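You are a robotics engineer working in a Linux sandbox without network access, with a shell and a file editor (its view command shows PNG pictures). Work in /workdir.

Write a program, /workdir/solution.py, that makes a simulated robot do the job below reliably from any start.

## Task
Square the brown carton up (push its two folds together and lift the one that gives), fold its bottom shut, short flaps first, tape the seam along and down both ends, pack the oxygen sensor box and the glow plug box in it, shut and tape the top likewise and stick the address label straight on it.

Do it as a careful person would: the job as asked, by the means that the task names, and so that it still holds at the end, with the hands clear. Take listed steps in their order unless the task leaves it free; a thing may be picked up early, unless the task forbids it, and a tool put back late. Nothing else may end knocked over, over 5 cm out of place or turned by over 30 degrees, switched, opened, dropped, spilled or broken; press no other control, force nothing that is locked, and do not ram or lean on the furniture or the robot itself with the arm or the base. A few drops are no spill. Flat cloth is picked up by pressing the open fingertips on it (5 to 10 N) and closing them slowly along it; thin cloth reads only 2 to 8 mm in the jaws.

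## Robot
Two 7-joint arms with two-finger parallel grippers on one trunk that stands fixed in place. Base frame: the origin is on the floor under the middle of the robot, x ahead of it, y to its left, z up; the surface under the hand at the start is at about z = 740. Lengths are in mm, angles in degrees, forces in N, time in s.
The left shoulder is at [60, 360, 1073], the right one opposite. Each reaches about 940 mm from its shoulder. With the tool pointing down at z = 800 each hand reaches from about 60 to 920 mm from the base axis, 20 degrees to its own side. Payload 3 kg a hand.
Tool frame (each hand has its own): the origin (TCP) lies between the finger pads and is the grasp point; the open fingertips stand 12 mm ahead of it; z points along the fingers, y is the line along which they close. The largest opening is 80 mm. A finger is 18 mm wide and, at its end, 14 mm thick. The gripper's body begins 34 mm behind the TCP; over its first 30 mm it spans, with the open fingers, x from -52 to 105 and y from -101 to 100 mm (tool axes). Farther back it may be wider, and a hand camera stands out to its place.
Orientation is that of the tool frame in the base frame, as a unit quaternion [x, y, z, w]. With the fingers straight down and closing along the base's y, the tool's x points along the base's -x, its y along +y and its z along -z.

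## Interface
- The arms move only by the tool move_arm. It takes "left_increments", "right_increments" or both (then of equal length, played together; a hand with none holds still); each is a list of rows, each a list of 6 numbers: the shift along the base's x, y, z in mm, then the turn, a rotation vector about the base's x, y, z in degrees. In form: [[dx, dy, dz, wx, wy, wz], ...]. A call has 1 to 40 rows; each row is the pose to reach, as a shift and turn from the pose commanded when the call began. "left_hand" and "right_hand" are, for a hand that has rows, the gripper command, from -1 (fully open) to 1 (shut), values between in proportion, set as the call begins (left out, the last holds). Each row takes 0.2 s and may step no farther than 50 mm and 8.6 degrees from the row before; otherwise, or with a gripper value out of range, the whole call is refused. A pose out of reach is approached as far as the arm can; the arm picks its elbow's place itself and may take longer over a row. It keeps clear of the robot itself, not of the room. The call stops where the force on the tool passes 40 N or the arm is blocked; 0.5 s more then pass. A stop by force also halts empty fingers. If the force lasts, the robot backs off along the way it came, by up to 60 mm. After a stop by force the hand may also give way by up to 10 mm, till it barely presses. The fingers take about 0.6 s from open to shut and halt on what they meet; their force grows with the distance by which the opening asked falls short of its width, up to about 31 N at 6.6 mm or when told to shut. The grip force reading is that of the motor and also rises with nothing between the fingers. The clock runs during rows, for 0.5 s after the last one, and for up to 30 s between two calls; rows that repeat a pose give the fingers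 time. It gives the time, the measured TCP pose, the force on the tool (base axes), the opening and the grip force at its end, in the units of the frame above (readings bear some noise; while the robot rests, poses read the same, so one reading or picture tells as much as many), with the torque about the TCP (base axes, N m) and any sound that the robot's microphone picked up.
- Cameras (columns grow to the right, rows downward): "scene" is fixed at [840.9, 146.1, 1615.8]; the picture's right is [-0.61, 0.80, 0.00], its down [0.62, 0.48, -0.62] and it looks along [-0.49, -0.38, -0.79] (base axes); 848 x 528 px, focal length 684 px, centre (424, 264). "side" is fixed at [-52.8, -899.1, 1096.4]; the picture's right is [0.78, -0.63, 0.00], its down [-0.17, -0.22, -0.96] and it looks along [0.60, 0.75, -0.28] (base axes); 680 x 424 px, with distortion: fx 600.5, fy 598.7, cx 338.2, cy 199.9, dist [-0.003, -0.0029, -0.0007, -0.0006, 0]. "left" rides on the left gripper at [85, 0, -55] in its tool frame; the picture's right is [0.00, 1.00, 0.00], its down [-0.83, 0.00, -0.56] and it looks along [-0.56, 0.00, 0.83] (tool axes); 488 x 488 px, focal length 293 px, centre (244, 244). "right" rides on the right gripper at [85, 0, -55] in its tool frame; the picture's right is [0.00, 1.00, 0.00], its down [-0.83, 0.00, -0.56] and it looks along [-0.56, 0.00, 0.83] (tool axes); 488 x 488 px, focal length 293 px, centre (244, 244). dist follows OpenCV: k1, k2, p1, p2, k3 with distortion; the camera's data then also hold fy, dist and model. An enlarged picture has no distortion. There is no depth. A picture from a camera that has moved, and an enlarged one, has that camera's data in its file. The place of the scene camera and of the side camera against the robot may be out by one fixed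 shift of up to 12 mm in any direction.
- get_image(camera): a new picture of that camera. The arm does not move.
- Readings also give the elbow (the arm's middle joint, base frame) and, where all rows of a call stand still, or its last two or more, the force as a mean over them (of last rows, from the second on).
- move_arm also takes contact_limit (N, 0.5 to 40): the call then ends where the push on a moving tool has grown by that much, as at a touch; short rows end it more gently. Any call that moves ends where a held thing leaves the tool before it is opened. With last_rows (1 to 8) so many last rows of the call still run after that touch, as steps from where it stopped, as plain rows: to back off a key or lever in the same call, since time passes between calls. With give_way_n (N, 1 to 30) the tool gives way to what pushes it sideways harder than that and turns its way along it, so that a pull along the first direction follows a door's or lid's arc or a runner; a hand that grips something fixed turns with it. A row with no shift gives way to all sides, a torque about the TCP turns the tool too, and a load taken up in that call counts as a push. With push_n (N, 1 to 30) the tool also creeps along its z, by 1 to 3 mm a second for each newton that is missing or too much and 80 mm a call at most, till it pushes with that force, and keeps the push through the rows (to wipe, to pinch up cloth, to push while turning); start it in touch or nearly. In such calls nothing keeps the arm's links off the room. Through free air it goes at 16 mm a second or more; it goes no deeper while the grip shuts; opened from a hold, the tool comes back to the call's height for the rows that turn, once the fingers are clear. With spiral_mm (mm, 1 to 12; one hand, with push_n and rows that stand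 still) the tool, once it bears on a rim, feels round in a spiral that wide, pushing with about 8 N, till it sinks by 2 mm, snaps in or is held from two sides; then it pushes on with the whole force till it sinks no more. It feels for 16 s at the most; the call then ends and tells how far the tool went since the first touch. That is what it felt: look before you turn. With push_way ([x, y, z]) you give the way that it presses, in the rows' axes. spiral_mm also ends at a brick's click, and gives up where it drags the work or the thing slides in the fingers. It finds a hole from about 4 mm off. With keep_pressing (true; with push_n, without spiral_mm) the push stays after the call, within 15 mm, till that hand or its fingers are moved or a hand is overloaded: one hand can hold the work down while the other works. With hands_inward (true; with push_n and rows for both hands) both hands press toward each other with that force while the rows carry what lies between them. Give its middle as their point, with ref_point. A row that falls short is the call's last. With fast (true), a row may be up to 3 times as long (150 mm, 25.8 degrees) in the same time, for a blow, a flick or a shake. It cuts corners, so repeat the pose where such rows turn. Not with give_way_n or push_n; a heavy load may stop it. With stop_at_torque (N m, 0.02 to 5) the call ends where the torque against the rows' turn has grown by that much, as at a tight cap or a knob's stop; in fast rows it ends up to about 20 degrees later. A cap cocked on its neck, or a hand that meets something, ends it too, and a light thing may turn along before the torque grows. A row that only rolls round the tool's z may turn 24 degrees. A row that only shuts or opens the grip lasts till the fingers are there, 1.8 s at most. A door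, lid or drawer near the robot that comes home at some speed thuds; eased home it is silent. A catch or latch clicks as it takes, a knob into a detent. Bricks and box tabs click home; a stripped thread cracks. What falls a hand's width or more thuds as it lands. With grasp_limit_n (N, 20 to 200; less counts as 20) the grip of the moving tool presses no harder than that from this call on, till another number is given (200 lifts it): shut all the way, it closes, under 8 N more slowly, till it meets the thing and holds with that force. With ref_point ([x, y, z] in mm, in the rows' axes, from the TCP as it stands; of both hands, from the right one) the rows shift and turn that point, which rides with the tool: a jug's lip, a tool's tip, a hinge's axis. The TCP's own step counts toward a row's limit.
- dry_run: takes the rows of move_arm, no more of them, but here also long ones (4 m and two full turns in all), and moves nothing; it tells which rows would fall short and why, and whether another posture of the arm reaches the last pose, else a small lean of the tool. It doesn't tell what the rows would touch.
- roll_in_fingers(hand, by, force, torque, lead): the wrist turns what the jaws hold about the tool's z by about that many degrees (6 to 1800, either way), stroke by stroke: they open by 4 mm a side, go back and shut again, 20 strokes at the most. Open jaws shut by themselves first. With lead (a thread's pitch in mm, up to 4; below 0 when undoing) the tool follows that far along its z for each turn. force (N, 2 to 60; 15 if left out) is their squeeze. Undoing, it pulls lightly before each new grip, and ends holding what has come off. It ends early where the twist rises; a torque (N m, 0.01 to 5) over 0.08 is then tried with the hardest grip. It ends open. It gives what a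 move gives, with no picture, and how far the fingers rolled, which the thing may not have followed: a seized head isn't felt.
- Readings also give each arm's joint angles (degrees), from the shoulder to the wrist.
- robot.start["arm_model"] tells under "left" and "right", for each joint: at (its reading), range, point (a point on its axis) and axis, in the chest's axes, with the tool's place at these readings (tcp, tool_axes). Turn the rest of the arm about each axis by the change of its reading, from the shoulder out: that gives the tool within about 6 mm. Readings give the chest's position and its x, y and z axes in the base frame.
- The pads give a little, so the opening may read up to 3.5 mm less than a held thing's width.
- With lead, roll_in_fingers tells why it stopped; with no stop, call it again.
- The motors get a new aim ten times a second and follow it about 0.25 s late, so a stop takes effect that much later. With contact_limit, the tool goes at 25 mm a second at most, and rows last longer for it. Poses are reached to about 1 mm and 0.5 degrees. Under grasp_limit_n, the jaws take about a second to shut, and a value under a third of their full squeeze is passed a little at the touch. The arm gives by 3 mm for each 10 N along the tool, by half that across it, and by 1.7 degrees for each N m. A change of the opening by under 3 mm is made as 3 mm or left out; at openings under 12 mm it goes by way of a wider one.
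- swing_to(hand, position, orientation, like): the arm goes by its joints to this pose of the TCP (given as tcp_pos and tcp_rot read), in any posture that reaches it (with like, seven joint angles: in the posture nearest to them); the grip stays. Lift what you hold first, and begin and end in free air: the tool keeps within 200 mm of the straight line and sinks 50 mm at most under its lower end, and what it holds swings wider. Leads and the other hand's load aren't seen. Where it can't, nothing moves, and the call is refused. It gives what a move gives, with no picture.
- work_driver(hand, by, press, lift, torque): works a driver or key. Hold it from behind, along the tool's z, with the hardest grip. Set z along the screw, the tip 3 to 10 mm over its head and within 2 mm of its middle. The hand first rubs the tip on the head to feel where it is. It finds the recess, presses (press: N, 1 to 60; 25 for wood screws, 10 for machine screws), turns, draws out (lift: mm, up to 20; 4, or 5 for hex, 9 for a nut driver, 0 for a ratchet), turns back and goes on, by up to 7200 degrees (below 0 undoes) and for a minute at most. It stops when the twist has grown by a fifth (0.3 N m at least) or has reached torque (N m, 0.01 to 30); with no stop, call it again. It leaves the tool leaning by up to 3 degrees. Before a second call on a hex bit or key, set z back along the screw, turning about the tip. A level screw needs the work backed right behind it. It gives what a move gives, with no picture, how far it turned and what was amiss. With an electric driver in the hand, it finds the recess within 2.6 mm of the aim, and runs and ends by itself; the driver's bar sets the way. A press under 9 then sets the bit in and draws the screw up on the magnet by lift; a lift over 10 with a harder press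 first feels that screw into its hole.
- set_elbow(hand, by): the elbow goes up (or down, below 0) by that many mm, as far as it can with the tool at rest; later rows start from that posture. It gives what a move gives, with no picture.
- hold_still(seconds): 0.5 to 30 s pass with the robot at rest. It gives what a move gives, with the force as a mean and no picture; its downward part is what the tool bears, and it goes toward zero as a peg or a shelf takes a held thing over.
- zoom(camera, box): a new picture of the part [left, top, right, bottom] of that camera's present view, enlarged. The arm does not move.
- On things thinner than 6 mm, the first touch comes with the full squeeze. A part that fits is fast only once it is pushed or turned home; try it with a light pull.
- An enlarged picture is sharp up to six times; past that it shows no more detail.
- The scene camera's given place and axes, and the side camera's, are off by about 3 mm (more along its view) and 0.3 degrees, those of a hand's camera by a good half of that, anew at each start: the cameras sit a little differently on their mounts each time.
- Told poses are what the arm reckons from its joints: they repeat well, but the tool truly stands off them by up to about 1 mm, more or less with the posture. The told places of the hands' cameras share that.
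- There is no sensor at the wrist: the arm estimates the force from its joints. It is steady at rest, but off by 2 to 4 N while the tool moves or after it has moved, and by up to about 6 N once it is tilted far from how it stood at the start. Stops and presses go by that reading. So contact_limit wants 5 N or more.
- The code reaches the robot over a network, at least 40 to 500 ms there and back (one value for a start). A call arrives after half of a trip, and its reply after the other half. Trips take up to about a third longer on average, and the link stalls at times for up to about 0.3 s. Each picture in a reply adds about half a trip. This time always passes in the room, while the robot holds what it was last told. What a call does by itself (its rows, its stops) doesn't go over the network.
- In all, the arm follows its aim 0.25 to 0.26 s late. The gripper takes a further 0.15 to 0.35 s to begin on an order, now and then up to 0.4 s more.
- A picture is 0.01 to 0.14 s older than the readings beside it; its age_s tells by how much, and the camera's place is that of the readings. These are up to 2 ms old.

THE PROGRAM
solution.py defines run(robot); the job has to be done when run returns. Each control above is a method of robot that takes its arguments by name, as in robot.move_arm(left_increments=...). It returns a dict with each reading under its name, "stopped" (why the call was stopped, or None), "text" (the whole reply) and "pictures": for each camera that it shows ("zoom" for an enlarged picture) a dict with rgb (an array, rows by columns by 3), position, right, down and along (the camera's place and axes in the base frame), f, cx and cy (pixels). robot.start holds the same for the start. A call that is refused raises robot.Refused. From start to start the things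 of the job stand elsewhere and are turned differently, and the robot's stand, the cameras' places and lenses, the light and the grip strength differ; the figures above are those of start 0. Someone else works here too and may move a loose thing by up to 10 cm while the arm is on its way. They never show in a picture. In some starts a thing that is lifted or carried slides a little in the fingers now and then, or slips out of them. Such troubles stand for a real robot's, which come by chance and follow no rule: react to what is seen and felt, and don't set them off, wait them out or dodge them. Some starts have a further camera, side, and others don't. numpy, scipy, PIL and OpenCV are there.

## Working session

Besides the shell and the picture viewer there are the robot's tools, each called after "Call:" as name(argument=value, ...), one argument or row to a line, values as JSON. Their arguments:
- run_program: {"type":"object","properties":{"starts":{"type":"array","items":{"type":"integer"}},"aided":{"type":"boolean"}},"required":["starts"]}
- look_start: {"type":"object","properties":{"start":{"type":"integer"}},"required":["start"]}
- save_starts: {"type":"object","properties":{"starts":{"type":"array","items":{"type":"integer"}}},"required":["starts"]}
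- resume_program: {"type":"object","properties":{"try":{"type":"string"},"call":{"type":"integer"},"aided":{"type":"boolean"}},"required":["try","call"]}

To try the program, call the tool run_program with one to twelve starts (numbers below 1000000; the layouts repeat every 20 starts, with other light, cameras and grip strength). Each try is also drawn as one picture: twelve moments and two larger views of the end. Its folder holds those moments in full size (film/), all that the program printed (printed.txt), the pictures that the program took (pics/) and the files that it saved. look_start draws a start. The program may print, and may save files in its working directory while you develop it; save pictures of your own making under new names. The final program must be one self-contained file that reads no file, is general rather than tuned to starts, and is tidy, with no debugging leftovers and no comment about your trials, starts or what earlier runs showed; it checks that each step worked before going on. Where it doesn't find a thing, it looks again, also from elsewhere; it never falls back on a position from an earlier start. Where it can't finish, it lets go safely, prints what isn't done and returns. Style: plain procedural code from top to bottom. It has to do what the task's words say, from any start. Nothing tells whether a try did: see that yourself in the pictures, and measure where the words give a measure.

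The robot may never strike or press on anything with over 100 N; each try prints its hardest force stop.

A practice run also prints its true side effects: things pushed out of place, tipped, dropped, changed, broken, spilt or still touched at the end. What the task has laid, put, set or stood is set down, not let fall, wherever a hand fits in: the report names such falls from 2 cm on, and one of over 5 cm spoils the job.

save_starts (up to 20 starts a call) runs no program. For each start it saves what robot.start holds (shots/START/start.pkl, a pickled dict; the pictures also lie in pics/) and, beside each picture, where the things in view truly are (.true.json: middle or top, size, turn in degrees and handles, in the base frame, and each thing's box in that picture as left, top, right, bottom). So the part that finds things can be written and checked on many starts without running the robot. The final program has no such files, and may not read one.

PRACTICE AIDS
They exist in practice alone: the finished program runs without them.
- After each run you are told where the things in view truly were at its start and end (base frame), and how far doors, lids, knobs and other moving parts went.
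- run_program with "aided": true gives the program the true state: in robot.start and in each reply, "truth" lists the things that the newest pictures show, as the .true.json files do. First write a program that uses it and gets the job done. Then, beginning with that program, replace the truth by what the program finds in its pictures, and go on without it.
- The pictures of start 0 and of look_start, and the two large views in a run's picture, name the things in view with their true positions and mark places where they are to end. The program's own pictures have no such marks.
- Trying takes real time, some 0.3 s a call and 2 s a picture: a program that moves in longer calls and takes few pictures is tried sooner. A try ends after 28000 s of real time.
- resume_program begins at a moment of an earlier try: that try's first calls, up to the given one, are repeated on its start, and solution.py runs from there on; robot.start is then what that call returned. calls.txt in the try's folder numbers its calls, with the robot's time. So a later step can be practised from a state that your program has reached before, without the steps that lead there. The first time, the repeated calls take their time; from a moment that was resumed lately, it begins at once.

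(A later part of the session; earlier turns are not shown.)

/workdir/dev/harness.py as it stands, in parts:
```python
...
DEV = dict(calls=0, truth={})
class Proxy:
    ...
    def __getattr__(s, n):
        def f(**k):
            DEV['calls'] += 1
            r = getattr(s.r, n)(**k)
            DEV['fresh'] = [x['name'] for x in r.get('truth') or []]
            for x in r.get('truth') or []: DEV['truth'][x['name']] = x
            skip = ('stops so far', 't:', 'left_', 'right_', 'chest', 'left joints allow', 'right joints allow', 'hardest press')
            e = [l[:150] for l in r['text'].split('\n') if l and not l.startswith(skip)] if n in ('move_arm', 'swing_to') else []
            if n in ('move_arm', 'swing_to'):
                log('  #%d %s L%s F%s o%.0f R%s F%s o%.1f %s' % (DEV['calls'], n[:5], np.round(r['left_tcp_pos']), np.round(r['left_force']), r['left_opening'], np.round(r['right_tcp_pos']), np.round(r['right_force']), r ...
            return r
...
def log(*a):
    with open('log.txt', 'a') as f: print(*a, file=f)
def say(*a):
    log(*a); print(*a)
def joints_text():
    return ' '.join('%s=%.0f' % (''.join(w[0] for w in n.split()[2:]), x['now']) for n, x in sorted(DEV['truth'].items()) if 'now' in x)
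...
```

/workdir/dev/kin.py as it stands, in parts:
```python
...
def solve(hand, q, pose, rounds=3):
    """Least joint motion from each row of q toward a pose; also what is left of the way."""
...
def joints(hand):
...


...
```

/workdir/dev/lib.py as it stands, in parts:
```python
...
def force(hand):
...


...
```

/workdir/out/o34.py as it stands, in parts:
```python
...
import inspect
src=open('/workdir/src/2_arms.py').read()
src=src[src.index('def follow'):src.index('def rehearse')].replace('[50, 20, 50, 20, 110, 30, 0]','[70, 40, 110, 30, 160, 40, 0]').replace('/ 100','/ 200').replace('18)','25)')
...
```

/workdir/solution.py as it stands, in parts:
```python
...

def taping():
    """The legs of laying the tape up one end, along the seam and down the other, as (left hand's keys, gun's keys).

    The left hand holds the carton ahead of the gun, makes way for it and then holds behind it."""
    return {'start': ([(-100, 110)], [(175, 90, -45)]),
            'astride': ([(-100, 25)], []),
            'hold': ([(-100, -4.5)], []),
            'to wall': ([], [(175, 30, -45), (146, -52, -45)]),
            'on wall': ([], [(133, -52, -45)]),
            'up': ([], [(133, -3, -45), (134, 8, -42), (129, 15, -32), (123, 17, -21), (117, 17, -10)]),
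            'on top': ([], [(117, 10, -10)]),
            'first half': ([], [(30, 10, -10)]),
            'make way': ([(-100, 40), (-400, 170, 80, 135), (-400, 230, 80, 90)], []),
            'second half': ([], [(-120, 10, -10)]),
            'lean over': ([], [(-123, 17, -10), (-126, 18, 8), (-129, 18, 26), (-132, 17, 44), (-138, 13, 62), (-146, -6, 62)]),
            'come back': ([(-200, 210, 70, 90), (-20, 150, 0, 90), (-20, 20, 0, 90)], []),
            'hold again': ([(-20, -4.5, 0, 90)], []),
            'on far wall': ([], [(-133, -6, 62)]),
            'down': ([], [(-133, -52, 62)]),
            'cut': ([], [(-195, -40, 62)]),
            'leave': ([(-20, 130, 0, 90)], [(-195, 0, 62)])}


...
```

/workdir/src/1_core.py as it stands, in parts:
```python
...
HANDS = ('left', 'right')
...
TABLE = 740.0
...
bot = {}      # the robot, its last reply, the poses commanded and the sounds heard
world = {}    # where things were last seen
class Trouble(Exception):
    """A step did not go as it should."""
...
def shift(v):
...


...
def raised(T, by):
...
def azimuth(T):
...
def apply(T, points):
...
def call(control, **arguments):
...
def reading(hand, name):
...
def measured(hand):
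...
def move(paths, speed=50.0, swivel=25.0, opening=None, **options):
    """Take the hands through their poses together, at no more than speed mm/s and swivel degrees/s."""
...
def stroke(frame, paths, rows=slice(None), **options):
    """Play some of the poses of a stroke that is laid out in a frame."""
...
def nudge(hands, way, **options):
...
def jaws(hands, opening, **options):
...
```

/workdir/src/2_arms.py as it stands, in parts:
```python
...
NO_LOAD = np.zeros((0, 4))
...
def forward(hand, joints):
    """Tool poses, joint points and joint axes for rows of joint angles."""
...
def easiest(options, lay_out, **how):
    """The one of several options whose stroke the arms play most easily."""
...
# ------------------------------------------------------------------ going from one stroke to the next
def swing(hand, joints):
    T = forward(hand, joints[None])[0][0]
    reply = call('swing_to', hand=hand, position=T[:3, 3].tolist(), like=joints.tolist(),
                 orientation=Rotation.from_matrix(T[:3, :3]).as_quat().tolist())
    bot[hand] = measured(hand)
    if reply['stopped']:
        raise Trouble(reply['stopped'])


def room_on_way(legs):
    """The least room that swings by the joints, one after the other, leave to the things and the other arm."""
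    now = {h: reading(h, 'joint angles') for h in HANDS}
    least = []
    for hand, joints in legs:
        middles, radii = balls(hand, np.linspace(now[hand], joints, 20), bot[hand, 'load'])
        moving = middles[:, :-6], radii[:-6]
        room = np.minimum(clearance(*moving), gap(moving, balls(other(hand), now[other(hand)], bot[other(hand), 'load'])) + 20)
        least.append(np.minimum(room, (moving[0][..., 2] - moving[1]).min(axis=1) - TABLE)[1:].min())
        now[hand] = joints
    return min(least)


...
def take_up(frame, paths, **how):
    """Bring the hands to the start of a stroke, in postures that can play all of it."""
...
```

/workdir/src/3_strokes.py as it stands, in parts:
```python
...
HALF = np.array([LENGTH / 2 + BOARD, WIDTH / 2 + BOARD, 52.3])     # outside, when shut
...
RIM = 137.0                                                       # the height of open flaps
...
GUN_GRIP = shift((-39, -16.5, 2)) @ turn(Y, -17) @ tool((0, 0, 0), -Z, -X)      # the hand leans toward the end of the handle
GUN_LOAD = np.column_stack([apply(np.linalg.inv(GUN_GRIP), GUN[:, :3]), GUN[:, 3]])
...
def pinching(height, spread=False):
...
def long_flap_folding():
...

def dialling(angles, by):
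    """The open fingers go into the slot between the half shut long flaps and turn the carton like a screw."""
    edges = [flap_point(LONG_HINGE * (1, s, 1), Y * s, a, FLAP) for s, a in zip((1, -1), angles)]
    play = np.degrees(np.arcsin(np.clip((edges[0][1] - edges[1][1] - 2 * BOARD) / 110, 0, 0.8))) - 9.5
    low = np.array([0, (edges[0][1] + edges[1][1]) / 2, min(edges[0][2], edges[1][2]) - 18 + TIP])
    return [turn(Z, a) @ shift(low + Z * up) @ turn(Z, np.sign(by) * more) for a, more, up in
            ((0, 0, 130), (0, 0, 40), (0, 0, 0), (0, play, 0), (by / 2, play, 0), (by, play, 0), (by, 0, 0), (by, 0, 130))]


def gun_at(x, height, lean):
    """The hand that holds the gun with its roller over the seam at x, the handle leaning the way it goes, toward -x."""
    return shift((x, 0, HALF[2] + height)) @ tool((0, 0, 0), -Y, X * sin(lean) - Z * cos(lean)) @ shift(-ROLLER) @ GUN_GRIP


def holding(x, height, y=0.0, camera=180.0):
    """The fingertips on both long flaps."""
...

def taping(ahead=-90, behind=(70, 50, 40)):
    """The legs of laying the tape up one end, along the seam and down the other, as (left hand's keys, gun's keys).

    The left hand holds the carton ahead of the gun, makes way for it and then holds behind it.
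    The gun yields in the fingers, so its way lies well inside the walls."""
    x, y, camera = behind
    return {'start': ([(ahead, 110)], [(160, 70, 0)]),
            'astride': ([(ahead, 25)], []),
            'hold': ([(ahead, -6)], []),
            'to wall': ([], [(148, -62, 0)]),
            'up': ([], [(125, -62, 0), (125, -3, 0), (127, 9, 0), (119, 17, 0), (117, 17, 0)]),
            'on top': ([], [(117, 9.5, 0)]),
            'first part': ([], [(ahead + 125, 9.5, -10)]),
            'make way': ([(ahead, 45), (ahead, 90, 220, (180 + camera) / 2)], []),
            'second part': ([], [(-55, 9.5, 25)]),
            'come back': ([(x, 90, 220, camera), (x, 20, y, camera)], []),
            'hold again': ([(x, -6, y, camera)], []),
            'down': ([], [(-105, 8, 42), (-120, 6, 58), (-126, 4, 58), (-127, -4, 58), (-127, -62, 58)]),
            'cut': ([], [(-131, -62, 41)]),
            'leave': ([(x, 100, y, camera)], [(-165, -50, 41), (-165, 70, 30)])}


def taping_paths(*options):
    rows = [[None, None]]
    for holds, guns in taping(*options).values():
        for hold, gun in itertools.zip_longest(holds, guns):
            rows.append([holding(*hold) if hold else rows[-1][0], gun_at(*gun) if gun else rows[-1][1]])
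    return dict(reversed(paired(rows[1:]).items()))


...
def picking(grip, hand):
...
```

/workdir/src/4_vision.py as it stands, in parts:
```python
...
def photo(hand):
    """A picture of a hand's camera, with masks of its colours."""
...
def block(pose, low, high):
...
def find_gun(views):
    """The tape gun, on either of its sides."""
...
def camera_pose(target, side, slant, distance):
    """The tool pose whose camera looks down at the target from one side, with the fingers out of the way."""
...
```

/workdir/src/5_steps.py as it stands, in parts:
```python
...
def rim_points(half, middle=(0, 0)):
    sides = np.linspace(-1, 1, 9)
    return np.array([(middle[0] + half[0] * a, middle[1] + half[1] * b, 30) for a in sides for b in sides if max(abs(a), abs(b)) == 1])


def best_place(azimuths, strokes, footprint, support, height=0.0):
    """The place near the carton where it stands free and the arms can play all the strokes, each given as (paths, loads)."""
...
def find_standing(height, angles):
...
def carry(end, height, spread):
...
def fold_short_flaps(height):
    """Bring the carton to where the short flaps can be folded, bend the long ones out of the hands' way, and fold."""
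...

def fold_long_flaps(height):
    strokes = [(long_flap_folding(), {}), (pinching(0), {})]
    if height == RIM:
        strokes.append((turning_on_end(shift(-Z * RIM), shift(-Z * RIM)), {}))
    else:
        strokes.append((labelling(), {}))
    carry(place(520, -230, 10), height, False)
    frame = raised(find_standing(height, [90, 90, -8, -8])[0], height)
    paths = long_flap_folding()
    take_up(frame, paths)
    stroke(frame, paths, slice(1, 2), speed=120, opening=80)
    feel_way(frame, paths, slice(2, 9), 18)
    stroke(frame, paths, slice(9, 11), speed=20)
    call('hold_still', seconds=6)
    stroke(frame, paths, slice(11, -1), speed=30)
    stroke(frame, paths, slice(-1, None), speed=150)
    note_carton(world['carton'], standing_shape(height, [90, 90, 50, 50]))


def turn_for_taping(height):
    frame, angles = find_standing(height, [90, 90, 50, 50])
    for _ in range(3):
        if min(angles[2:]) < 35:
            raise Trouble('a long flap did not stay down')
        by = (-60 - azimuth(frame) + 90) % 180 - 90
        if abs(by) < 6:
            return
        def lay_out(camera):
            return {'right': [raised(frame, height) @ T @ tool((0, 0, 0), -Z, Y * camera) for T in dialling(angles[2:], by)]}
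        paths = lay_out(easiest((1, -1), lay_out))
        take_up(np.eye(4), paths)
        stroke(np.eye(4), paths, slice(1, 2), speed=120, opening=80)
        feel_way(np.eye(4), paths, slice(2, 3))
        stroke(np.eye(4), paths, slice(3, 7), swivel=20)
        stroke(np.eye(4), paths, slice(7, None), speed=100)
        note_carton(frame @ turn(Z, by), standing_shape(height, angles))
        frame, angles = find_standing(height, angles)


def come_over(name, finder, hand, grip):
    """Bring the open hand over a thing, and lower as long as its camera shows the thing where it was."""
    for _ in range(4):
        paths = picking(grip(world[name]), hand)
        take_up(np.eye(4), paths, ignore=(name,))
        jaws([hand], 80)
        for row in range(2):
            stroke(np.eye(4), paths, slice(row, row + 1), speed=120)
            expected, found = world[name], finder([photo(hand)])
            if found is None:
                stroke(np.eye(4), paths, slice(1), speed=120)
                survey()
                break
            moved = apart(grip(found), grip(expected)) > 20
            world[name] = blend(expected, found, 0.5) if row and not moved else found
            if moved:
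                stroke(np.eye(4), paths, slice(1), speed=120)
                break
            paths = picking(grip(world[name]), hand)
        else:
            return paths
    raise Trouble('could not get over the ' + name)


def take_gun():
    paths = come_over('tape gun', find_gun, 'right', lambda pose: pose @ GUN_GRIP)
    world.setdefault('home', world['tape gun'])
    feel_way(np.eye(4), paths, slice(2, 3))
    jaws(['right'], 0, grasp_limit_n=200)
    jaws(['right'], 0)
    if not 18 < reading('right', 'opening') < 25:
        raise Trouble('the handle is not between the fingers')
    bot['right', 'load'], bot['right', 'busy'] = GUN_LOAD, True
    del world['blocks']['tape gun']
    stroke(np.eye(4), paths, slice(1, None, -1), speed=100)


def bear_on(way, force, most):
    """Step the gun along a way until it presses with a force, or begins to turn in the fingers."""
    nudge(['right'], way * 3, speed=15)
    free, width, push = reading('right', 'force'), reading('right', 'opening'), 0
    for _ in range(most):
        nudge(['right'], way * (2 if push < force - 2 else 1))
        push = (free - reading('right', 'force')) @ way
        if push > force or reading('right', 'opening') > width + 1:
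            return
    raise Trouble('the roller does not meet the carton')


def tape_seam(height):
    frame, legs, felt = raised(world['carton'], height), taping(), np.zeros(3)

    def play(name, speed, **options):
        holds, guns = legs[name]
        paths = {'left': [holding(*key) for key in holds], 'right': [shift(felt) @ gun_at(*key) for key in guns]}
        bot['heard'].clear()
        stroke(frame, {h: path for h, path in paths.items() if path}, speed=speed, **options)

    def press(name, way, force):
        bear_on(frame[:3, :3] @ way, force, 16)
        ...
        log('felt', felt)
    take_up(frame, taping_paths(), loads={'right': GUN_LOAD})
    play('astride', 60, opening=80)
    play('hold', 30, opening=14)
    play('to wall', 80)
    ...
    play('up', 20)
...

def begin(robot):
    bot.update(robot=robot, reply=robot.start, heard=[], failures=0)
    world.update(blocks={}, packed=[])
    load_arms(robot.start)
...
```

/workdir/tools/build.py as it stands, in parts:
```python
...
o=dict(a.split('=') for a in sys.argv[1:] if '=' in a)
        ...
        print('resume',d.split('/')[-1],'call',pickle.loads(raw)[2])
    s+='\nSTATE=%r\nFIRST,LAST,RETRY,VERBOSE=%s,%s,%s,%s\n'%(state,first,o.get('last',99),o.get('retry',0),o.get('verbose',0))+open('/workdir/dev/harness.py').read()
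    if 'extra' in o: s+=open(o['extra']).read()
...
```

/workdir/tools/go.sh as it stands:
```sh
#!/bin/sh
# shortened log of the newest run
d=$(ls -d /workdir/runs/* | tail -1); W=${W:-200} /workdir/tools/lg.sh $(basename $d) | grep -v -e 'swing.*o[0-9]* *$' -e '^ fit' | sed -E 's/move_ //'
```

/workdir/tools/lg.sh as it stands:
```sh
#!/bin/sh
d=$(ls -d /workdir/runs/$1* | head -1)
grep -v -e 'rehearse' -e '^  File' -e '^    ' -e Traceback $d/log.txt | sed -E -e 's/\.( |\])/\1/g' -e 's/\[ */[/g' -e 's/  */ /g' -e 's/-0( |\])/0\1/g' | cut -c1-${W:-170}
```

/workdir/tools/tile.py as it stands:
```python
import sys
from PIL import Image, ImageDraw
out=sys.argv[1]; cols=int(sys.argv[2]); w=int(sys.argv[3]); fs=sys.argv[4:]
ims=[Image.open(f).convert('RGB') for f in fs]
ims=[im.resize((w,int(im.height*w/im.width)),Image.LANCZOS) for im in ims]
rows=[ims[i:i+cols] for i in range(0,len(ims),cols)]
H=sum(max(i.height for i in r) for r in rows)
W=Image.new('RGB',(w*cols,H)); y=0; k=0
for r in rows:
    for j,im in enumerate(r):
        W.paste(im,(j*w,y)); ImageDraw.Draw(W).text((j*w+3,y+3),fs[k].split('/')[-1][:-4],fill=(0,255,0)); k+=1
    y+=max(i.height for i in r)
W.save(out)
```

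```bash
cd /workdir && python3 - <<'E'
s=open('src/3_strokes.py').read()
a=s.index('def dialling'); b=s.index('def gun_at')
open('dev/old_dial.py','w').write(s[a:b])
s=s[:a]+s[b:]
s=s.replace('''def taping(ahead=-90, behind=(70, 50, 40)):''','def taping():').replace('''    x, y, camera = behind
''','').replace('taping_paths(*options)','taping_paths()').replace('taping(*options)','taping()')
a=s.index("    return {'start': ([(ahead"); b=s.index('def taping_paths')
s=s[:a]+'''    return {'start': ([(-90, 110)], [(160, 70, 0)]),
            'astride': ([(-90, 25)], []),
            'hold': ([(-90, -6)], []),
            'to wall': ([], [(148, -62, 0)]),
            'up': ([], [(125, -62, 0), (125, -3, 0), (127, 9, 0), (119, 17, 0), (117, 17, 0)]),
            'on top': ([], [(117, 9.5, 0)]),
            'first part': ([], [(35, 9.5, -10)]),
            'make way': ([(-90, 45), (-90, 90, 220, 110)], []),
            'second part': ([], [(-55, 9.5, 25)]),
            'come back': ([(70, 90, 220, 40), (70, 20, 50, 40)], []),
            'hold again': ([(70, -6, 50, 40)], []),
            'down': ([], [(-105, 8, 42), (-120, 6, 58), (-126, 4, 58), (-127, -4, 58), (-127, -62, 58)]),
            'cut': ([], [(-131, -62, 41)]),
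            'leave': ([(70, 100, 50, 40)], [(-165, -50, 41), (-165, 70, 30)])}


'''+s[b:]
open('src/3_strokes.py','w').write(s)

s=open('src/2_arms.py').read()
a=s.index('def swing('); b=s.index('def room_on_way')
s=s[:a]+'''def swing(hand, joints, halvings=2):
    """Go to a posture by the joints; a swing that is refused as a whole is tried in halves."""
    T = forward(hand, joints[None])[0][0]
    try:
        reply = call('swing_to', hand=hand, position=T[:3, 3].tolist(), like=joints.tolist(),
                     orientation=Rotation.from_matrix(T[:3, :3]).as_quat().tolist())
    except bot['robot'].Refused:
        if not halvings:
            raise
        swing(hand, (reading(hand, 'joint angles') + joints) / 2, halvings - 1)
        return swing(hand, joints, halvings - 1)
    bot[hand] = measured(hand)
    if reply['stopped']:
        raise Trouble(reply['stopped'])


'''+s[b:]
s=s.replace("    world","    world")
open('src/2_arms.py','w').write(s)

s=open('src/5_steps.py').read()
a=s.index('def fold_long_flaps'); b=s.index("    frame = raised(find_standing(height, [90, 90, -8, -8])")
s=s[:a]+'''def fold_long_flaps(height):
    """Bring the carton to where it can be taped, and fold."""
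    strokes = [(taping_paths(), {'right': GUN_LOAD}), (long_flap_folding(), {}), (pinching(0), {})]
    carry(best_place(np.arange(7, 43, 3.5), strokes, rim_points(HALF), rim_points((90, 50)), height), height, False)
'''+s[b:]
a=s.index('def turn_for_taping'); b=s.index('def come_over')
open('dev/old_dial.py','a').write(s[a:b])
s=s[:a]+s[b:]
a=s.index('def bear_on'); b=s.index('def begin')
s=s[:a]+'''def return_gun():
    paths = picking(world['home'] @ GUN_GRIP, 'right')
    take_up(np.eye(4), paths, loads={'right': GUN_LOAD}, ignore=())
    stroke(np.eye(4), paths, slice(1, 2), speed=100)
    move({'right': raised(paths['right'][2], 12)})
    move({'right': raised(paths['right'][2], -4)}, speed=15, contact_limit=8)
    jaws(['right'], 80)
    bot['right', 'load'], bot['right', 'busy'] = NO_LOAD, False
    stroke(np.eye(4), paths, slice(1, None, -1), speed=100)
    world['tape gun'] = find_gun([photo('right')])


def bear_down(force):
    """Step the gun down until it presses with a force."""
    nudge(['right'], Z * -1, speed=15)
    free, push = reading('right', 'force')[2], 0
    for _ in range(14):
        nudge(['right'], Z * (-2 if push < force - 4 else -1))
        push = reading('right', 'force')[2] - free
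        if push > force:
            return
    raise Trouble('the roller does not meet the carton')


def tape_seam(height):
    frame, legs, slip = raised(world['carton'], height), taping(), np.eye(4)

    def play(name, speed, **options):
        holds, guns = legs[name]
        paths = {'left': [holding(*key) for key in holds], 'right': [gun_at(*key) @ slip for key in guns]}
        bot['heard'].clear()
        stroke(frame, {h: path for h, path in paths.items() if path}, speed=speed, **options)
    take_up(frame, taping_paths(), loads={'right': GUN_LOAD})
    play('astride', 60, opening=80)
    play('hold', 30, opening=14)
    play('to wall', 80)
    play('up', 25)
    bear_down(7)
    slip = np.linalg.solve(frame @ gun_at(*legs['on top'][1][0]), bot['right'])
    log('note slip', slip[:3, 3])
    play('first part', 30)
    play('make way', 120)
    play('second part', 30)
    play('come back', 100)
    play('hold again', 25)
    play('down', 25)
    play('cut', 30, swivel=12)
    play('leave', 80)


STEPS = [('find the things', first_look),
         ('square the carton', square_up),
         ('stand it bottom up', stand_bottom_up),
         ('fold the short bottom flaps', lambda: fold_short_flaps(RIM)),
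         ('fold the long bottom flaps', lambda: fold_long_flaps(RIM)),
         ('take the tape gun', lambda: (find_standing(RIM, [90, 90, 50, 50]), take_gun())),
         ('tape the bottom', lambda: tape_seam(RIM)),
         ('put the gun back', return_gun)]


'''+s[b:]
s=s.replace("world.update(blocks={}, packed=[])","world.update(blocks={'trunk': [block(np.eye(4), (-400, -130, 0), (-60, 130, 1700))]}, packed=[], skew=0.0)")
open('src/5_steps.py','w').write(s)
s=open('dev/harness.py').read()
s=s.replace("""            DEV['calls'] += 1
            r = getattr(s.r, n)(**k)
""","""            r = getattr(s.r, n)(**k)
            DEV['calls'] += 1
""")
s+='''
def inspect_tape(height, tag='i'):
    f=raised(world['carton'],height)
    for k,(x,side,hands) in enumerate(((-123,azimuth(f)+180,['right']),(123,azimuth(f)+40,['left']))):
        h=hands[0]; target=apply(f,np.array([[x*0.8,0,40.]]))[0]
        def lay_out(o): return {h:[camera_pose(target,side+o[0],o[1],o[2])]}
        take_up(np.eye(4),lay_out(easiest([(a,b,c) for a in (0,-25,25,-50) for b in (50,40) for c in (260,330)],lay_out,ignore=())),ignore=())
        jaws([h],80); v=photo(h); cv2.imwrite('%s%d.png'%(tag,k),v['rgb'][...,::-1])
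'''
open('dev/harness.py','w').write(s)
E
cat > dev/x3.py <<'E'
STEPS.append(('inspect',lambda:inspect_tape(RIM)))
E
grep -c . runs/083_start0/calls.txt; python3 tools/build.py from=081:4 extra=dev/x3.py
```

```text
173
resume 081_start0 call 106
```

Call:
resume_program(
  try="081_start0",
  call=106,
)

```text
start 0: the program ran to its end; ended at 340 s after 40 calls; force stops 0; side effects: none; picture: runs/084_start0/film.png
truly, at the start (base frame, mm): brown carton middle [370.0, -215.0, 742.0], turned -90.0 degrees; oxygen sensor box middle [353.0, -21.0, 760.0], turned 133.0 degrees; brown carton inside top [325.0, -215.0, 828.0], turned -90.0 degrees; glow plug box middle [326.0, 179.0, 757.0], turned -155.0 degrees; address label middle [485.0, 40.0, 815.0], turned -90.0 degrees; brown carton back top flap middle [464.0, -385.0, 752.0], turned to 0.0 degrees (shut 90.0, open 0.0); brown carton right top flap middle [460.0, -420.0, 745.0], turned to -0.0 degrees (shut 90.0, open 0.0); label feeder middle [511.0, 40.0, 777.0], turned -90.0 degrees; brown carton back wall middle [370.0, -385.0, 752.0], turned to 178.0 degrees (shut 90.0, open 0.0); brown carton right wall middle [370.0, -420.0, 745.0], turned to 2.0 degrees (shut 90.0, open 0.0); red tape gun middle [384.0, -636.0, 769.0], turned 10.0 degrees; leaflet middle [769.0, -300.0, 873.0], turned -90.0 degrees; brown carton front top flap middle [464.0, -215.0, 742.0], turned to 0.0 degrees (shut 90.0, open 0.0); brown carton back bottom flap middle [276.0, -385.0, 752.0], turned to 0.0 degrees (shut 90.0, open 0.0); brown carton right bottom flap middle [280.0, -420.0, 745.0], turned to -0.0 degrees (shut 90.0, open 0.0); brown carton left top flap middle [460.0, -180.0, 749.0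], turned to 0.0 degrees (shut 90.0, open 0.0)
truly, at the end (base frame, mm): brown carton middle [489.0, -127.0, 876.0], turned -156.0 degrees; oxygen sensor box middle [353.0, -21.0, 760.0], turned 133.0 degrees; brown carton inside top [524.0, -207.0, 921.0], turned -156.0 degrees; glow plug box middle [326.0, 179.0, 757.0], turned -155.0 degrees; address label middle [485.0, 40.0, 815.0], turned -90.0 degrees; red tape gun middle [369.0, -666.0, 769.0], turned 18.0 degrees; brown carton front bottom flap middle [503.0, -158.0, 954.0], turned to 51.6 degrees (shut 90.0, open 0.0); brown carton right wall middle [410.0, -257.0, 876.0], turned to 88.0 degrees (shut 90.0, open 0.0); brown carton right top flap middle [410.0, -257.0, 787.0], turned to 0.0 degrees (shut 90.0, open 0.0); brown carton back wall middle [554.0, -288.0, 876.0], turned to 92.0 degrees (shut 90.0, open 0.0); brown carton right bottom flap middle [450.0, -241.0, 922.0], turned to 91.6 degrees (shut 90.0, open 0.0); brown carton back top flap middle [554.0, -288.0, 783.0], turned to 0.9 degrees (shut 90.0, open 0.0); brown carton back bottom flap middle [540.0, -257.0, 954.0], turned to 52.3 degrees (shut 90.0, open 0.0)
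truly, parts that move: brown carton back top flap turns from 90 (shut) to 0 (open) degrees: 0 at the start, -0.3 to 0.9 on the way, 0.9 at the end; brown carton right top flap turns from 90 (shut) to 0 (open) degrees: -0 at the start, -0 to -0 on the way, 0 at the end; brown carton back wall turns from 90 (shut) to 0 (open) degrees: 178 at the start, 45 to 178 on the way, 92 at the end; brown carton right wall turns from 90 (shut) to 0 (open) degrees: 2 at the start, 2 to 135 on the way, 88 at the end; brown carton front top flap turns from 90 (shut) to 0 (open) degrees: 0 at the start, 0 to 1.5 on the way, 0.6 at the end; brown carton back bottom flap turns from 90 (shut) to 0 (open) degrees: 0 at the start, -15.9 to 90.3 on the way, 52.3 at the end; brown carton right bottom flap turns from 90 (shut) to 0 (open) degrees: -0 at the start, -0 to 172 on the way, 91.6 at the end; brown carton left top flap turns from 90 (shut) to 0 (open) degrees: 0 at the start, 0 to 0 on the way, 0 at the end
FAILED 5 take the tape gun Trouble('stopped in row 7 (right hand): the held thing left the tool; the commanded pose is now the measured one')
```

```bash
cd /workdir && W=220 tools/go.sh | tail -26 | cut -c1-230
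```

```text
 #123 swing L[491 -80 1124] F[-1 3 0] o80 R[550 -334 1124] F[0 0 0] o79.9 
 #124 L[492 -79 1124] F[-2 2 2] o80 R[551 -335 1124] F[0 1 0] o79.9 
 #125 L[492 -79 1040] F[0 2 0] o80 R[551 -334 1040] F[-1 -1 0] o79.9 
 #126 L[523 -148 968] F[-2 5 6] o80 R[520 -266 968] F[-1 -3 5] o79.9 
 #127 L[526 -156 944] F[-4 8 8] o80 R[517 -258 944] F[1 -3 7] o79.9 
 #129 L[515 -130 986] F[-1 1 -2] o80 R[528 -283 986] F[0 1 -2] o79.9 
 #130 L[508 -114 1123] F[-2 1 0] o80 R[535 -299 1124] F[-1 1 -2] o79.9 
STEP 5 take the tape gun call 130 t 316.2
 #131 swing L[470 79 1276] F[-1 0 -1] o80 R[535 -299 1123] F[-2 0 -1] o79.9 
 #132 swing L[470 79 1276] F[-2 -1 1] o80 R[369 -334 1328] F[-1 1 -1] o79.9 
 #133 L[471 80 1277] F[-1 0 0] o80 R[369 -333 1328] F[-1 2 -1] o79.9 
 carton [523.2 -209.6 23.5] [96.5 84.3 52.8 58.2 1.7] 
 #136 swing L[471 80 1277] F[-2 1 -1] o80 R[348 -659 982] F[-1 0 0] o79.9 
 #137 L[471 80 1277] F[-2 1 0] o80 R[349 -659 980] F[-1 1 0] o79.9 
 #138 L[471 80 1277] F[-2 1 0] o80 R[349 -659 981] F[-1 1 0] o79.9 
 #139 L[471 80 1277] F[-2 1 0] o80 R[349 -659 980] F[-1 1 0] o79.9 
 gun [386 -635.1 11 ] None None
 #141 L[471 80 1277] F[-1 1 0] o80 R[351 -658 841] F[-2 0 2] o79.9 
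 gun [383.5 -635.8 10.5] None None
 #143 L[471 80 1277] F[0 1 -1] o80 R[349 -659 771] F[0 1 1] o79.9 
 #144 L[471 80 1277] F[0 1 -1] o80 R[350 -658 771] F[-2 0 3] o22.1 
 #145 L[471 80 1277] F[0 1 -1] o80 R[350 -658 771] F[0 1 0] o22.1 
 #146 L[471 79 1277] F[-1 -1 -2] o80 R[350 -658 888] F[-1 0 1] o0.0 ['stopped in row 7 (right hand): the held thing left the tool; the commanded pose is now the measured one'] [-0.2 0 -0.2] 
FAILED 5 take the tape gun Trouble('stopped in row 7 (right hand): the held thing left the tool; the commanded pose is now the measured one')
<run_path>.Trouble: stopped in row 7 (right hand): the held thing left the tool; the commanded pose is now the measured one
```

View /workdir/runs/084_start0/film.png

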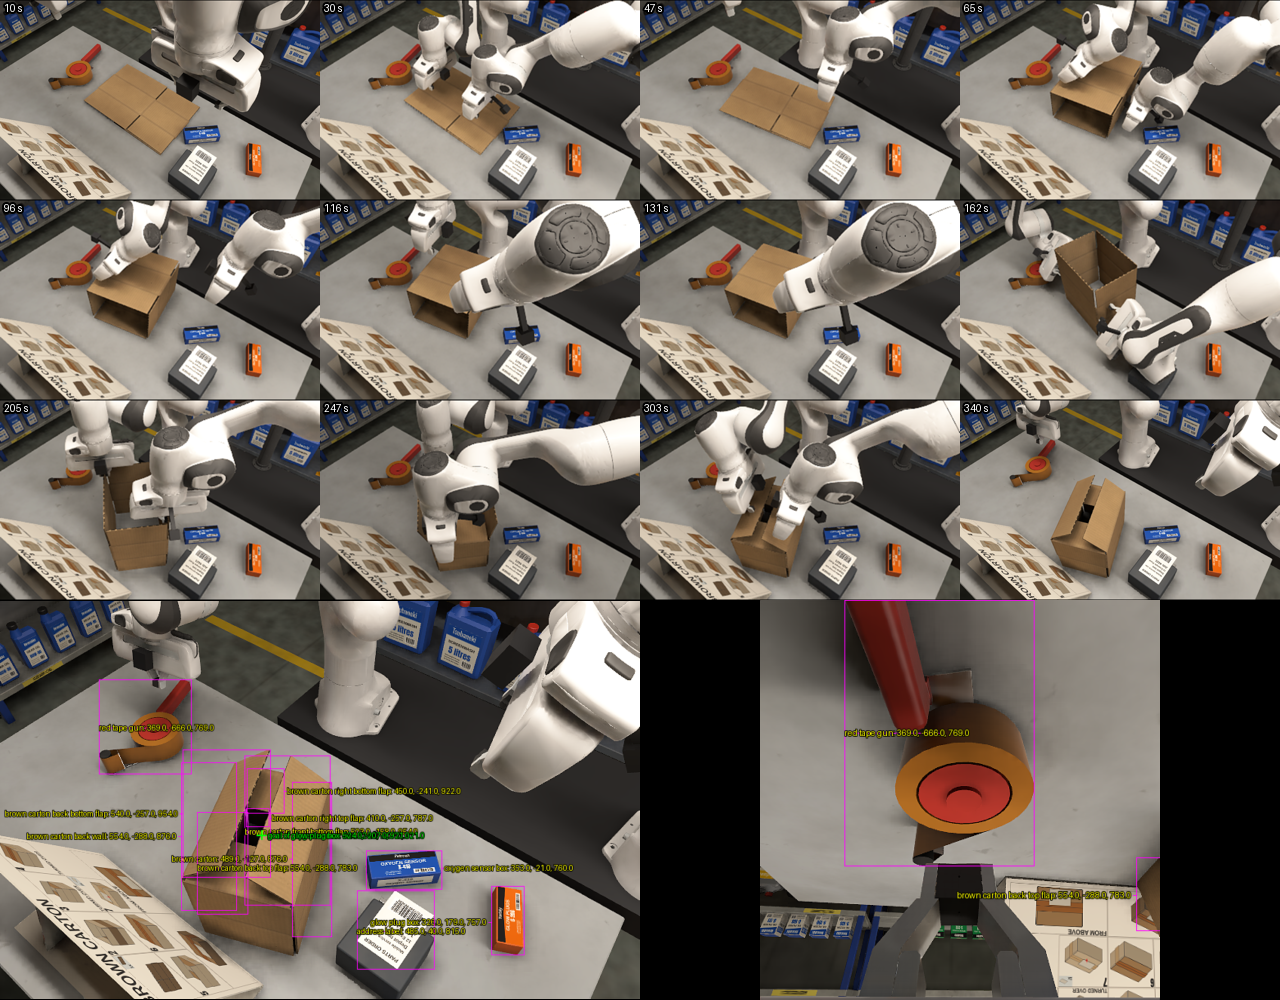

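```bash
cd /workdir
python3 - <<'E'
s=open('src/5_steps.py').read()
s=s.replace("middle[1] + half[1] * b, 30)","middle[1] + half[1] * b, 12)")
a=s.index('STEPS = [')
s=s[:a]+'''def let_go():
    """After a trouble: draw the hands back and up, with the tape gun only if it is still held."""
    for h in HANDS:
        bot[h] = measured(h)
        if bot[h, 'busy'] and not holds_gun():
            bot[h, 'load'], bot[h, 'busy'] = NO_LOAD, False
        if not bot[h, 'busy']:
            jaws([h], 80)
    for h in HANDS:
        back = bot[h] @ shift(Z * (0 if bot[h, 'busy'] else -30))
        try:
            move({h: [back, raised(back, np.clip(TABLE + 330 - back[2, 3], 40, 200))]}, speed=80)
        except Trouble as trouble:
            print('the %s hand drew back only in part: %s' % (h, trouble))
    if bot['right', 'busy']:
        return_gun()


def attempt(step):
    """Every step begins by looking at how things stand, so one that fails is simply begun again."""
    for bot['failures'] in range(5):
        try:
            if bot['failures']:
                let_go()
            return step()
        except (Trouble, bot['robot'].Refused) as trouble:
            last = trouble
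            print('trouble:', trouble)
    raise Trouble(last)


'''+s[a:]
s=s.replace('''def take_gun():''','''def holds_gun():
    return 18 < reading('right', 'opening') < 27


def take_gun():''').replace("if not 18 < reading('right', 'opening') < 25:","if not holds_gun():")
s=s.replace("    del world['blocks']['tape gun']\n","    world['blocks'].pop('tape gun', None)\n")
open('src/5_steps.py','w').write(s)
s=open('dev/harness.py').read()
s=s.replace("def say(*a):\n    log(*a); print(*a)\n","import builtins\ndef say(*a):\n    log(*a); builtins.print(*a)\ndef print(*a, file=None):\n    builtins.print(*a, file=file) if file else log('note', *a)\n")
open('dev/harness.py','w').write(s)
E
python3 tools/build.py from=084:5 retry=1 extra=dev/x3.py
```

```text
resume 084_start0 call 130
```

Call:
resume_program(
  try="084_start0",
  call=130,
)

```text
start 0: the program ran to its end; ended at 403 s after 38 calls; force stops 0; side effects: order carton front bottom is still touched; order gun is still touched; picture: runs/085_start0/film.png
truly, at the start (base frame, mm): brown carton middle [370.0, -215.0, 742.0], turned -90.0 degrees; oxygen sensor box middle [353.0, -21.0, 760.0], turned 133.0 degrees; brown carton inside top [325.0, -215.0, 828.0], turned -90.0 degrees; glow plug box middle [326.0, 179.0, 757.0], turned -155.0 degrees; address label middle [485.0, 40.0, 815.0], turned -90.0 degrees; brown carton back top flap middle [464.0, -385.0, 752.0], turned to 0.0 degrees (shut 90.0, open 0.0); brown carton right top flap middle [460.0, -420.0, 745.0], turned to -0.0 degrees (shut 90.0, open 0.0); label feeder middle [511.0, 40.0, 777.0], turned -90.0 degrees; brown carton back wall middle [370.0, -385.0, 752.0], turned to 178.0 degrees (shut 90.0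, open 0.0); brown carton right wall middle [370.0, -420.0, 745.0], turned to 2.0 degrees (shut 90.0, open 0.0); red tape gun middle [384.0, -636.0, 769.0], turned 10.0 degrees; leaflet middle [769.0, -300.0, 873.0], turned -90.0 degrees; brown carton front top flap middle [464.0, -215.0, 742.0], turned to 0.0 degrees (shut 90.0, open 0.0); brown carton back bottom flap middle [276.0, -385.0, 752.0], turned to 0.0 degrees (shut 90.0, open 0.0); brown carton right bottom flap middle [280.0, -420.0, 745.0], turned to -0.0 degrees (shut 90.0, open 0.0); brown carton left top flap middle [460.0, -180.0, 749.0], turned to 0.0 degrees (shut 90.0, open 0.0)
truly, at the end (base frame, mm): brown carton middle [487.0, -127.0, 876.0], turned -156.0 degrees; oxygen sensor box middle [353.0, -21.0, 760.0], turned 133.0 degrees; brown carton inside top [522.0, -206.0, 921.0], turned -156.0 degrees; glow plug box middle [326.0, 179.0, 757.0], turned -155.0 degrees; address label middle [485.0, 40.0, 815.0], turned -90.0 degrees; brown carton left bottom flap middle [590.0, -175.0, 923.0], turned to 90.3 degrees (shut 90.0, open 0.0); red tape gun middle [358.0, -283.0, 1034.0], turned 18.0 degrees; brown carton front bottom flap middle [504.0, -166.0, 927.0], turned to 90.3 degrees (shut 90.0, open 0.0); brown carton left wall middle [630.0, -159.0, 876.0], turned to 87.7 degrees (shut 90.0, open 0.0); brown carton back bottom flap middle [533.0, -249.0, 927.0], turned to 90.3 degrees (shut 90.0, open 0.0); brown carton right bottom flap middle [447.0, -240.0, 922.0], turned to 91.5 degrees (shut 90.0, open 0.0); brown carton back wall middle [550.0, -288.0, 876.0], turned to 92.3 degrees (shut 90.0, open 0.0); brown carton left top flap middle [630.0, -159.0, 787.0], turned to 0.0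 degrees (shut 90.0, open 0.0); brown carton front top flap middle [487.0, -127.0, 783.0], turned to 0.9 degrees (shut 90.0, open 0.0); brown carton right wall middle [407.0, -256.0, 876.0], turned to 87.7 degrees (shut 90.0, open 0.0); brown carton back top flap middle [550.0, -288.0, 783.0], turned to 1.1 degrees (shut 90.0, open 0.0)
truly, parts that move: brown carton back top flap turns from 90 (shut) to 0 (open) degrees: 0 at the start, 0 to 1.3 on the way, 1.1 at the end; brown carton right top flap turns from 90 (shut) to 0 (open) degrees: -0 at the start, -0 to -0 on the way, 0 at the end; brown carton back wall turns from 90 (shut) to 0 (open) degrees: 178 at the start, 90.5 to 178 on the way, 92.3 at the end; brown carton right wall turns from 90 (shut) to 0 (open) degrees: 2 at the start, 2 to 89.5 on the way, 87.7 at the end; brown carton front top flap turns from 90 (shut) to 0 (open) degrees: 0 at the start, 0 to 1.4 on the way, 0.9 at the end; brown carton back bottom flap turns from 90 (shut) to 0 (open) degrees: 0 at the start, -15.9 to 90.3 on the way, 90.3 at the end; brown carton right bottom flap turns from 90 (shut) to 0 (open) degrees: -0 at the start, -0 to 91.8 on the way, 91.5 at the end; brown carton left top flap turns from 90 (shut) to 0 (open) degrees: 0 at the start, 0 to 0 on the way, 0 at the end
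FAILED 6 tape the bottom ValueError('all input arrays must have the same shape')
```

```bash
cd /workdir && W=220 tools/go.sh | sed -n '/STEP 6/,$p' | cut -c1-200 | head -50
```

```text
STEP 6 tape the bottom call 146 t 342.4
 #147 swing L[471 79 1276] F[-1 1 1] o80 R[627 -476 1061] F[-2 1 -6] o22.1 [0.1 0.1 -0.3] 
 #148 swing L[471 79 1276] F[-1 -1 -1] o80 R[702 -136 1180] F[-2 2 -8] o22.1 [0.4 0.5 -0.3] 
 #149 swing L[440 -246 1051] F[1 2 0] o80 R[702 -136 1180] F[-2 0 -7] o22.1 [0.2 0.4 -0.4] gap9 
 #150 L[440 -246 1051] F[1 1 -1] o80 R[702 -137 1179] F[-3 1 -8] o22.1 [0.3 0.4 -0.3] gap9 
 #151 L[440 -246 968] F[1 2 6] o80 R[702 -136 1180] F[-3 0 -8] o22.1 [0.4 0.6 -0.3] 
 #152 L[440 -246 940] F[2 1 9] o13 R[702 -136 1180] F[-3 0 -8] o22.1 [0.4 0.6 -0.4] 
 #153 L[440 -246 940] F[2 2 10] o13 R[691 -141 1047] F[-3 1 -8] o22.1 [0.3 0.4 -0.4] 
 #154 L[439 -246 940] F[1 2 9] o13 R[662 -153 1127] F[-1 1 -8] o22.1 ['heard: rip, rip'] [0.3 0.5 -0.2] 
 #155 L[439 -246 940] F[0 2 9] o13 R[662 -153 1126] F[-1 1 -8] o22.1 [0.3 0.6 -0.3] 
 #156 L[439 -246 940] F[0 2 9] o13 R[662 -153 1124] F[-2 0 -6] o22.1 [0.2 0.4 -0.4] 
 #157 L[439 -246 940] F[0 2 9] o13 R[662 -153 1122] F[-1 0 -6] o22.1 [0.2 0.3 -0.3] 
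 #158 L[439 -246 940] F[0 2 9] o13 R[662 -153 1120] F[0 1 -6] o22.1 [0.2 0.4 -0.2] 
 #159 L[439 -246 940] F[0 2 9] o13 R[662 -153 1120] F[0 1 1] o22.1 [0.2 0.6 -0.2] 
note slip [-1.4 0 0.4]
 #160 L[439 -246 940] F[1 2 8] o13 R[615 -174 1110] F[-1 1 0] o22.1 ['heard: rip, rip'] [0.3 0.7 -0.3] 
 #161 L[354 -43 1031] F[0 0 -1] o14 R[615 -174 1110] F[-2 1 1] o22.1 [0.2 0.8 -0.4] 
 #162 L[353 -43 1032] F[0 1 -2] o14 R[432 -252 1116] F[-1 2 2] o22.1 ['heard: rip, rip, rip, rip'] [0.2 0.3 -0.2] 
 #163 L[568 -136 961] F[0 2 -1] o14 R[432 -252 1116] F[-2 1 0] o22.1 [0.4 0.1 -0.3] gap22 
 #164 L[568 -137 940] F[2 2 8] o14 R[432 -252 1116] F[-2 0 0] o22.1 [0.4 0 -0.4] gap23 
 #165 L[568 -137 940] F[1 3 8] o14 R[290 -312 1060] F[-1 1 3] o22.1 ['heard: rip, rip, rip'] [0.5 -0.5 -0.4] 
 #166 L[568 -137 940] F[2 2 8] o14 R[283 -315 994] F[-2 0 7] o31.2 ['heard: rip'] [1 -1.5 -0.3] 
 #167 L[568 -137 940] F[2 3 8] o14 R[319 -301 1030] F[-5 0 12] o32.9 [1.3 -2.3 -0.5] 
FAILED 6 tape the bottom ValueError('all input arrays must have the same shape')
ValueError: all input arrays must have the same shape
```

```bash
cd /workdir && python3 - <<'E'
s=open('src/3_strokes.py').read()
s=s.replace("""[(-105, 8, 42), (-120, 6, 58), (-126, 4, 58), (-127, -4, 58), (-127, -62, 58)]),""","""[(-122, 8.5, 30), (-132, 12, 44), (-140, 5, 58), (-139, -5, 58), (-127, -9, 58), (-127, -62, 58)]),""")
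s=s.replace("""'leave': ([(70, 100, 50, 40)], [""","""'leave': ([(70, 30, 50, 40), (70, 110, 70, 40)], [""")
open('src/3_strokes.py','w').write(s)
E
python3 tools/build.py from=085:6 retry=1 extra=dev/x3.py
```

```text
resume 085_start0 call 146
```

Call:
resume_program(
  try="085_start0",
  call=146,
)

```text
start 0: the program ran to its end; ended at 434 s after 40 calls; force stops 0; side effects: none; picture: runs/086_start0/film.png
truly, at the start (base frame, mm): brown carton middle [370.0, -215.0, 742.0], turned -90.0 degrees; oxygen sensor box middle [353.0, -21.0, 760.0], turned 133.0 degrees; brown carton inside top [325.0, -215.0, 828.0], turned -90.0 degrees; glow plug box middle [326.0, 179.0, 757.0], turned -155.0 degrees; address label middle [485.0, 40.0, 815.0], turned -90.0 degrees; brown carton back top flap middle [464.0, -385.0, 752.0], turned to 0.0 degrees (shut 90.0, open 0.0); brown carton right top flap middle [460.0, -420.0, 745.0], turned to -0.0 degrees (shut 90.0, open 0.0); label feeder middle [511.0, 40.0, 777.0], turned -90.0 degrees; brown carton back wall middle [370.0, -385.0, 752.0], turned to 178.0 degrees (shut 90.0, open 0.0); brown carton right wall middle [370.0, -420.0, 745.0], turned to 2.0 degrees (shut 90.0, open 0.0); red tape gun middle [384.0, -636.0, 769.0], turned 10.0 degrees; leaflet middle [769.0, -300.0, 873.0], turned -90.0 degrees; brown carton front top flap middle [464.0, -215.0, 742.0], turned to 0.0 degrees (shut 90.0, open 0.0); brown carton back bottom flap middle [276.0, -385.0, 752.0], turned to 0.0 degrees (shut 90.0, open 0.0); brown carton right bottom flap middle [280.0, -420.0, 745.0], turned to -0.0 degrees (shut 90.0, open 0.0); brown carton left top flap middle [460.0, -180.0, 749.0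], turned to 0.0 degrees (shut 90.0, open 0.0)
truly, at the end (base frame, mm): brown carton middle [489.0, -129.0, 876.0], turned -154.0 degrees; oxygen sensor box middle [353.0, -21.0, 760.0], turned 133.0 degrees; brown carton inside top [527.0, -207.0, 921.0], turned -154.0 degrees; glow plug box middle [326.0, 179.0, 757.0], turned -155.0 degrees; address label middle [485.0, 40.0, 815.0], turned -90.0 degrees; brown carton right bottom flap middle [454.0, -244.0, 922.0], turned to 91.5 degrees (shut 90.0, open 0.0); brown carton right wall middle [415.0, -262.0, 876.0], turned to 87.7 degrees (shut 90.0, open 0.0); brown carton back bottom flap middle [540.0, -249.0, 927.0], turned to 90.3 degrees (shut 90.0, open 0.0); brown carton front bottom flap middle [508.0, -168.0, 927.0], turned to 90.3 degrees (shut 90.0, open 0.0); brown carton left bottom flap middle [594.0, -173.0, 923.0], turned to 90.1 degrees (shut 90.0, open 0.0); brown carton back wall middle [559.0, -288.0, 876.0], turned to 92.3 degrees (shut 90.0, open 0.0); brown carton left wall middle [634.0, -155.0, 876.0], turned to 87.7 degrees (shut 90.0, open 0.0); brown carton right top flap middle [415.0, -262.0, 787.0], turned to 0.0 degrees (shut 90.0, open 0.0); brown carton back top flap middle [559.0, -287.0, 783.0], turned to 1.2 degrees (shut 90.0, open 0.0); brown carton left top flap middle [634.0, -155.0, 787.0], turned to 0.0 degrees (shut 90.0, open 0.0); brown carton front top flap middle [489.0, -130.0, 783.0], turned to 1.6 degrees (shut 90.0, open 0.0)
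truly, parts that move: brown carton back top flap turns from 90 (shut) to 0 (open) degrees: 0 at the start, 0 to 1.5 on the way, 1.2 at the end; brown carton right top flap turns from 90 (shut) to 0 (open) degrees: -0 at the start, -0 to -0 on the way, 0 at the end; brown carton back wall turns from 90 (shut) to 0 (open) degrees: 178 at the start, 92.2 to 178 on the way, 92.3 at the end; brown carton right wall turns from 90 (shut) to 0 (open) degrees: 2 at the start, 2 to 87.8 on the way, 87.7 at the end; brown carton front top flap turns from 90 (shut) to 0 (open) degrees: 0 at the start, 0 to 1.6 on the way, 1.6 at the end; brown carton back bottom flap turns from 90 (shut) to 0 (open) degrees: 0 at the start, 0 to 90.3 on the way, 90.3 at the end; brown carton right bottom flap turns from 90 (shut) to 0 (open) degrees: -0 at the start, -0 to 91.7 on the way, 91.5 at the end; brown carton left top flap turns from 90 (shut) to 0 (open) degrees: 0 at the start, 0 to 0 on the way, 0 at the end
DONE to 8 call 186
```

```bash
cd /workdir && W=220 tools/go.sh | sed -n '/#164/,$p' | cut -c1-170 | head -24; python3 tools/tile.py out/t.png 2 560 runs/086_start0/i0.png runs/086_start0/i1.png
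```

```text
 #164 L[567 -137 961] F[1 2 0] o14 R[431 -252 1116] F[-1 1 -2] o22.1 [0.5 0.3 -0.2] gap21 
 #165 L[567 -137 940] F[-1 2 9] o14 R[431 -252 1116] F[-1 0 -1] o22.1 [0.3 0.3 -0.2] gap23 
 #166 L[567 -137 940] F[-1 2 11] o14 R[288 -312 1074] F[-1 2 -7] o22.1 ['heard: rip, rip, rip'] [0.2 0.6 -0.4] 
 #167 L[569 -136 940] F[2 2 9] o13 R[282 -315 991] F[-5 0 -6] o22.1 ['heard: rip, rip'] [-0.1 1 -0.2] 
 #168 L[569 -136 940] F[2 1 8] o13 R[318 -300 1024] F[-4 1 -8] o22.1 ['heard: snap'] [0.2 0.6 -0.4] 
 #169 L[559 -119 1051] F[-1 3 -2] o14 R[316 -301 1171] F[-2 1 -8] o22.1 [0.4 0.5 -0.4] 
STEP 7 put the gun back call 169 t 408.3
 #170 swing L[559 -119 1051] F[0 2 -1] o14 R[484 -514 1206] F[-2 2 -5] o22.1 [-0.5 0.1 -0.1] 
 #171 swing L[559 -119 1051] F[0 1 -2] o14 R[349 -660 980] F[0 0 -4] o22.1 [-0.2 0.3 -0.2] 
 #172 L[559 -119 1051] F[0 1 -1] o14 R[349 -658 982] F[-1 1 -4] o22.1 [-0.4 0.4 -0.2] 
 #173 L[559 -119 1051] F[0 0 -2] o14 R[349 -659 841] F[-1 1 -4] o22.1 [-0.3 0.3 -0.1] 
 #174 L[559 -119 1051] F[0 1 0] o14 R[349 -659 784] F[0 2 -3] o22.1 [-0.4 0.2 -0.2] 
 #175 L[559 -119 1051] F[0 1 0] o14 R[350 -659 771] F[-2 0 -4] o22.1 ["stopped in row 6 (right hand): the force on the tool changed by as much as was asked; the commanded
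 #176 L[559 -119 1051] F[0 1 0] o14 R[349 -659 771] F[-3 0 -1] o79.9 [-0.2 -0.2 0 ] 
 #177 L[559 -119 1051] F[0 1 0] o14 R[349 -659 981] F[0 0 -2] o79.9 
 gun [385 -633.8 11.9] None None
STEP 8 inspect call 178 t 424.4
 #179 swing L[559 -119 1051] F[0 0 0] o14 R[386 -300 1095] F[-1 0 0] o79.9 
 #180 L[559 -119 1051] F[0 0 0] o14 R[387 -299 1095] F[-2 0 0] o79.9 
 #181 L[559 -119 1051] F[0 1 0] o14 R[387 -299 1095] F[-1 0 0] o79.9 
 #183 swing L[681 -36 1125] F[0 1 -2] o14 R[387 -299 1095] F[-1 0 0] o79.9 
 #184 L[682 -37 1126] F[0 1 -1] o14 R[387 -299 1095] F[-1 0 0] o79.9 
 #185 L[682 -37 1126] F[1 1 -1] o80 R[387 -299 1095] F[-1 0 0] o79.9 
DONE to 8 call 186
```

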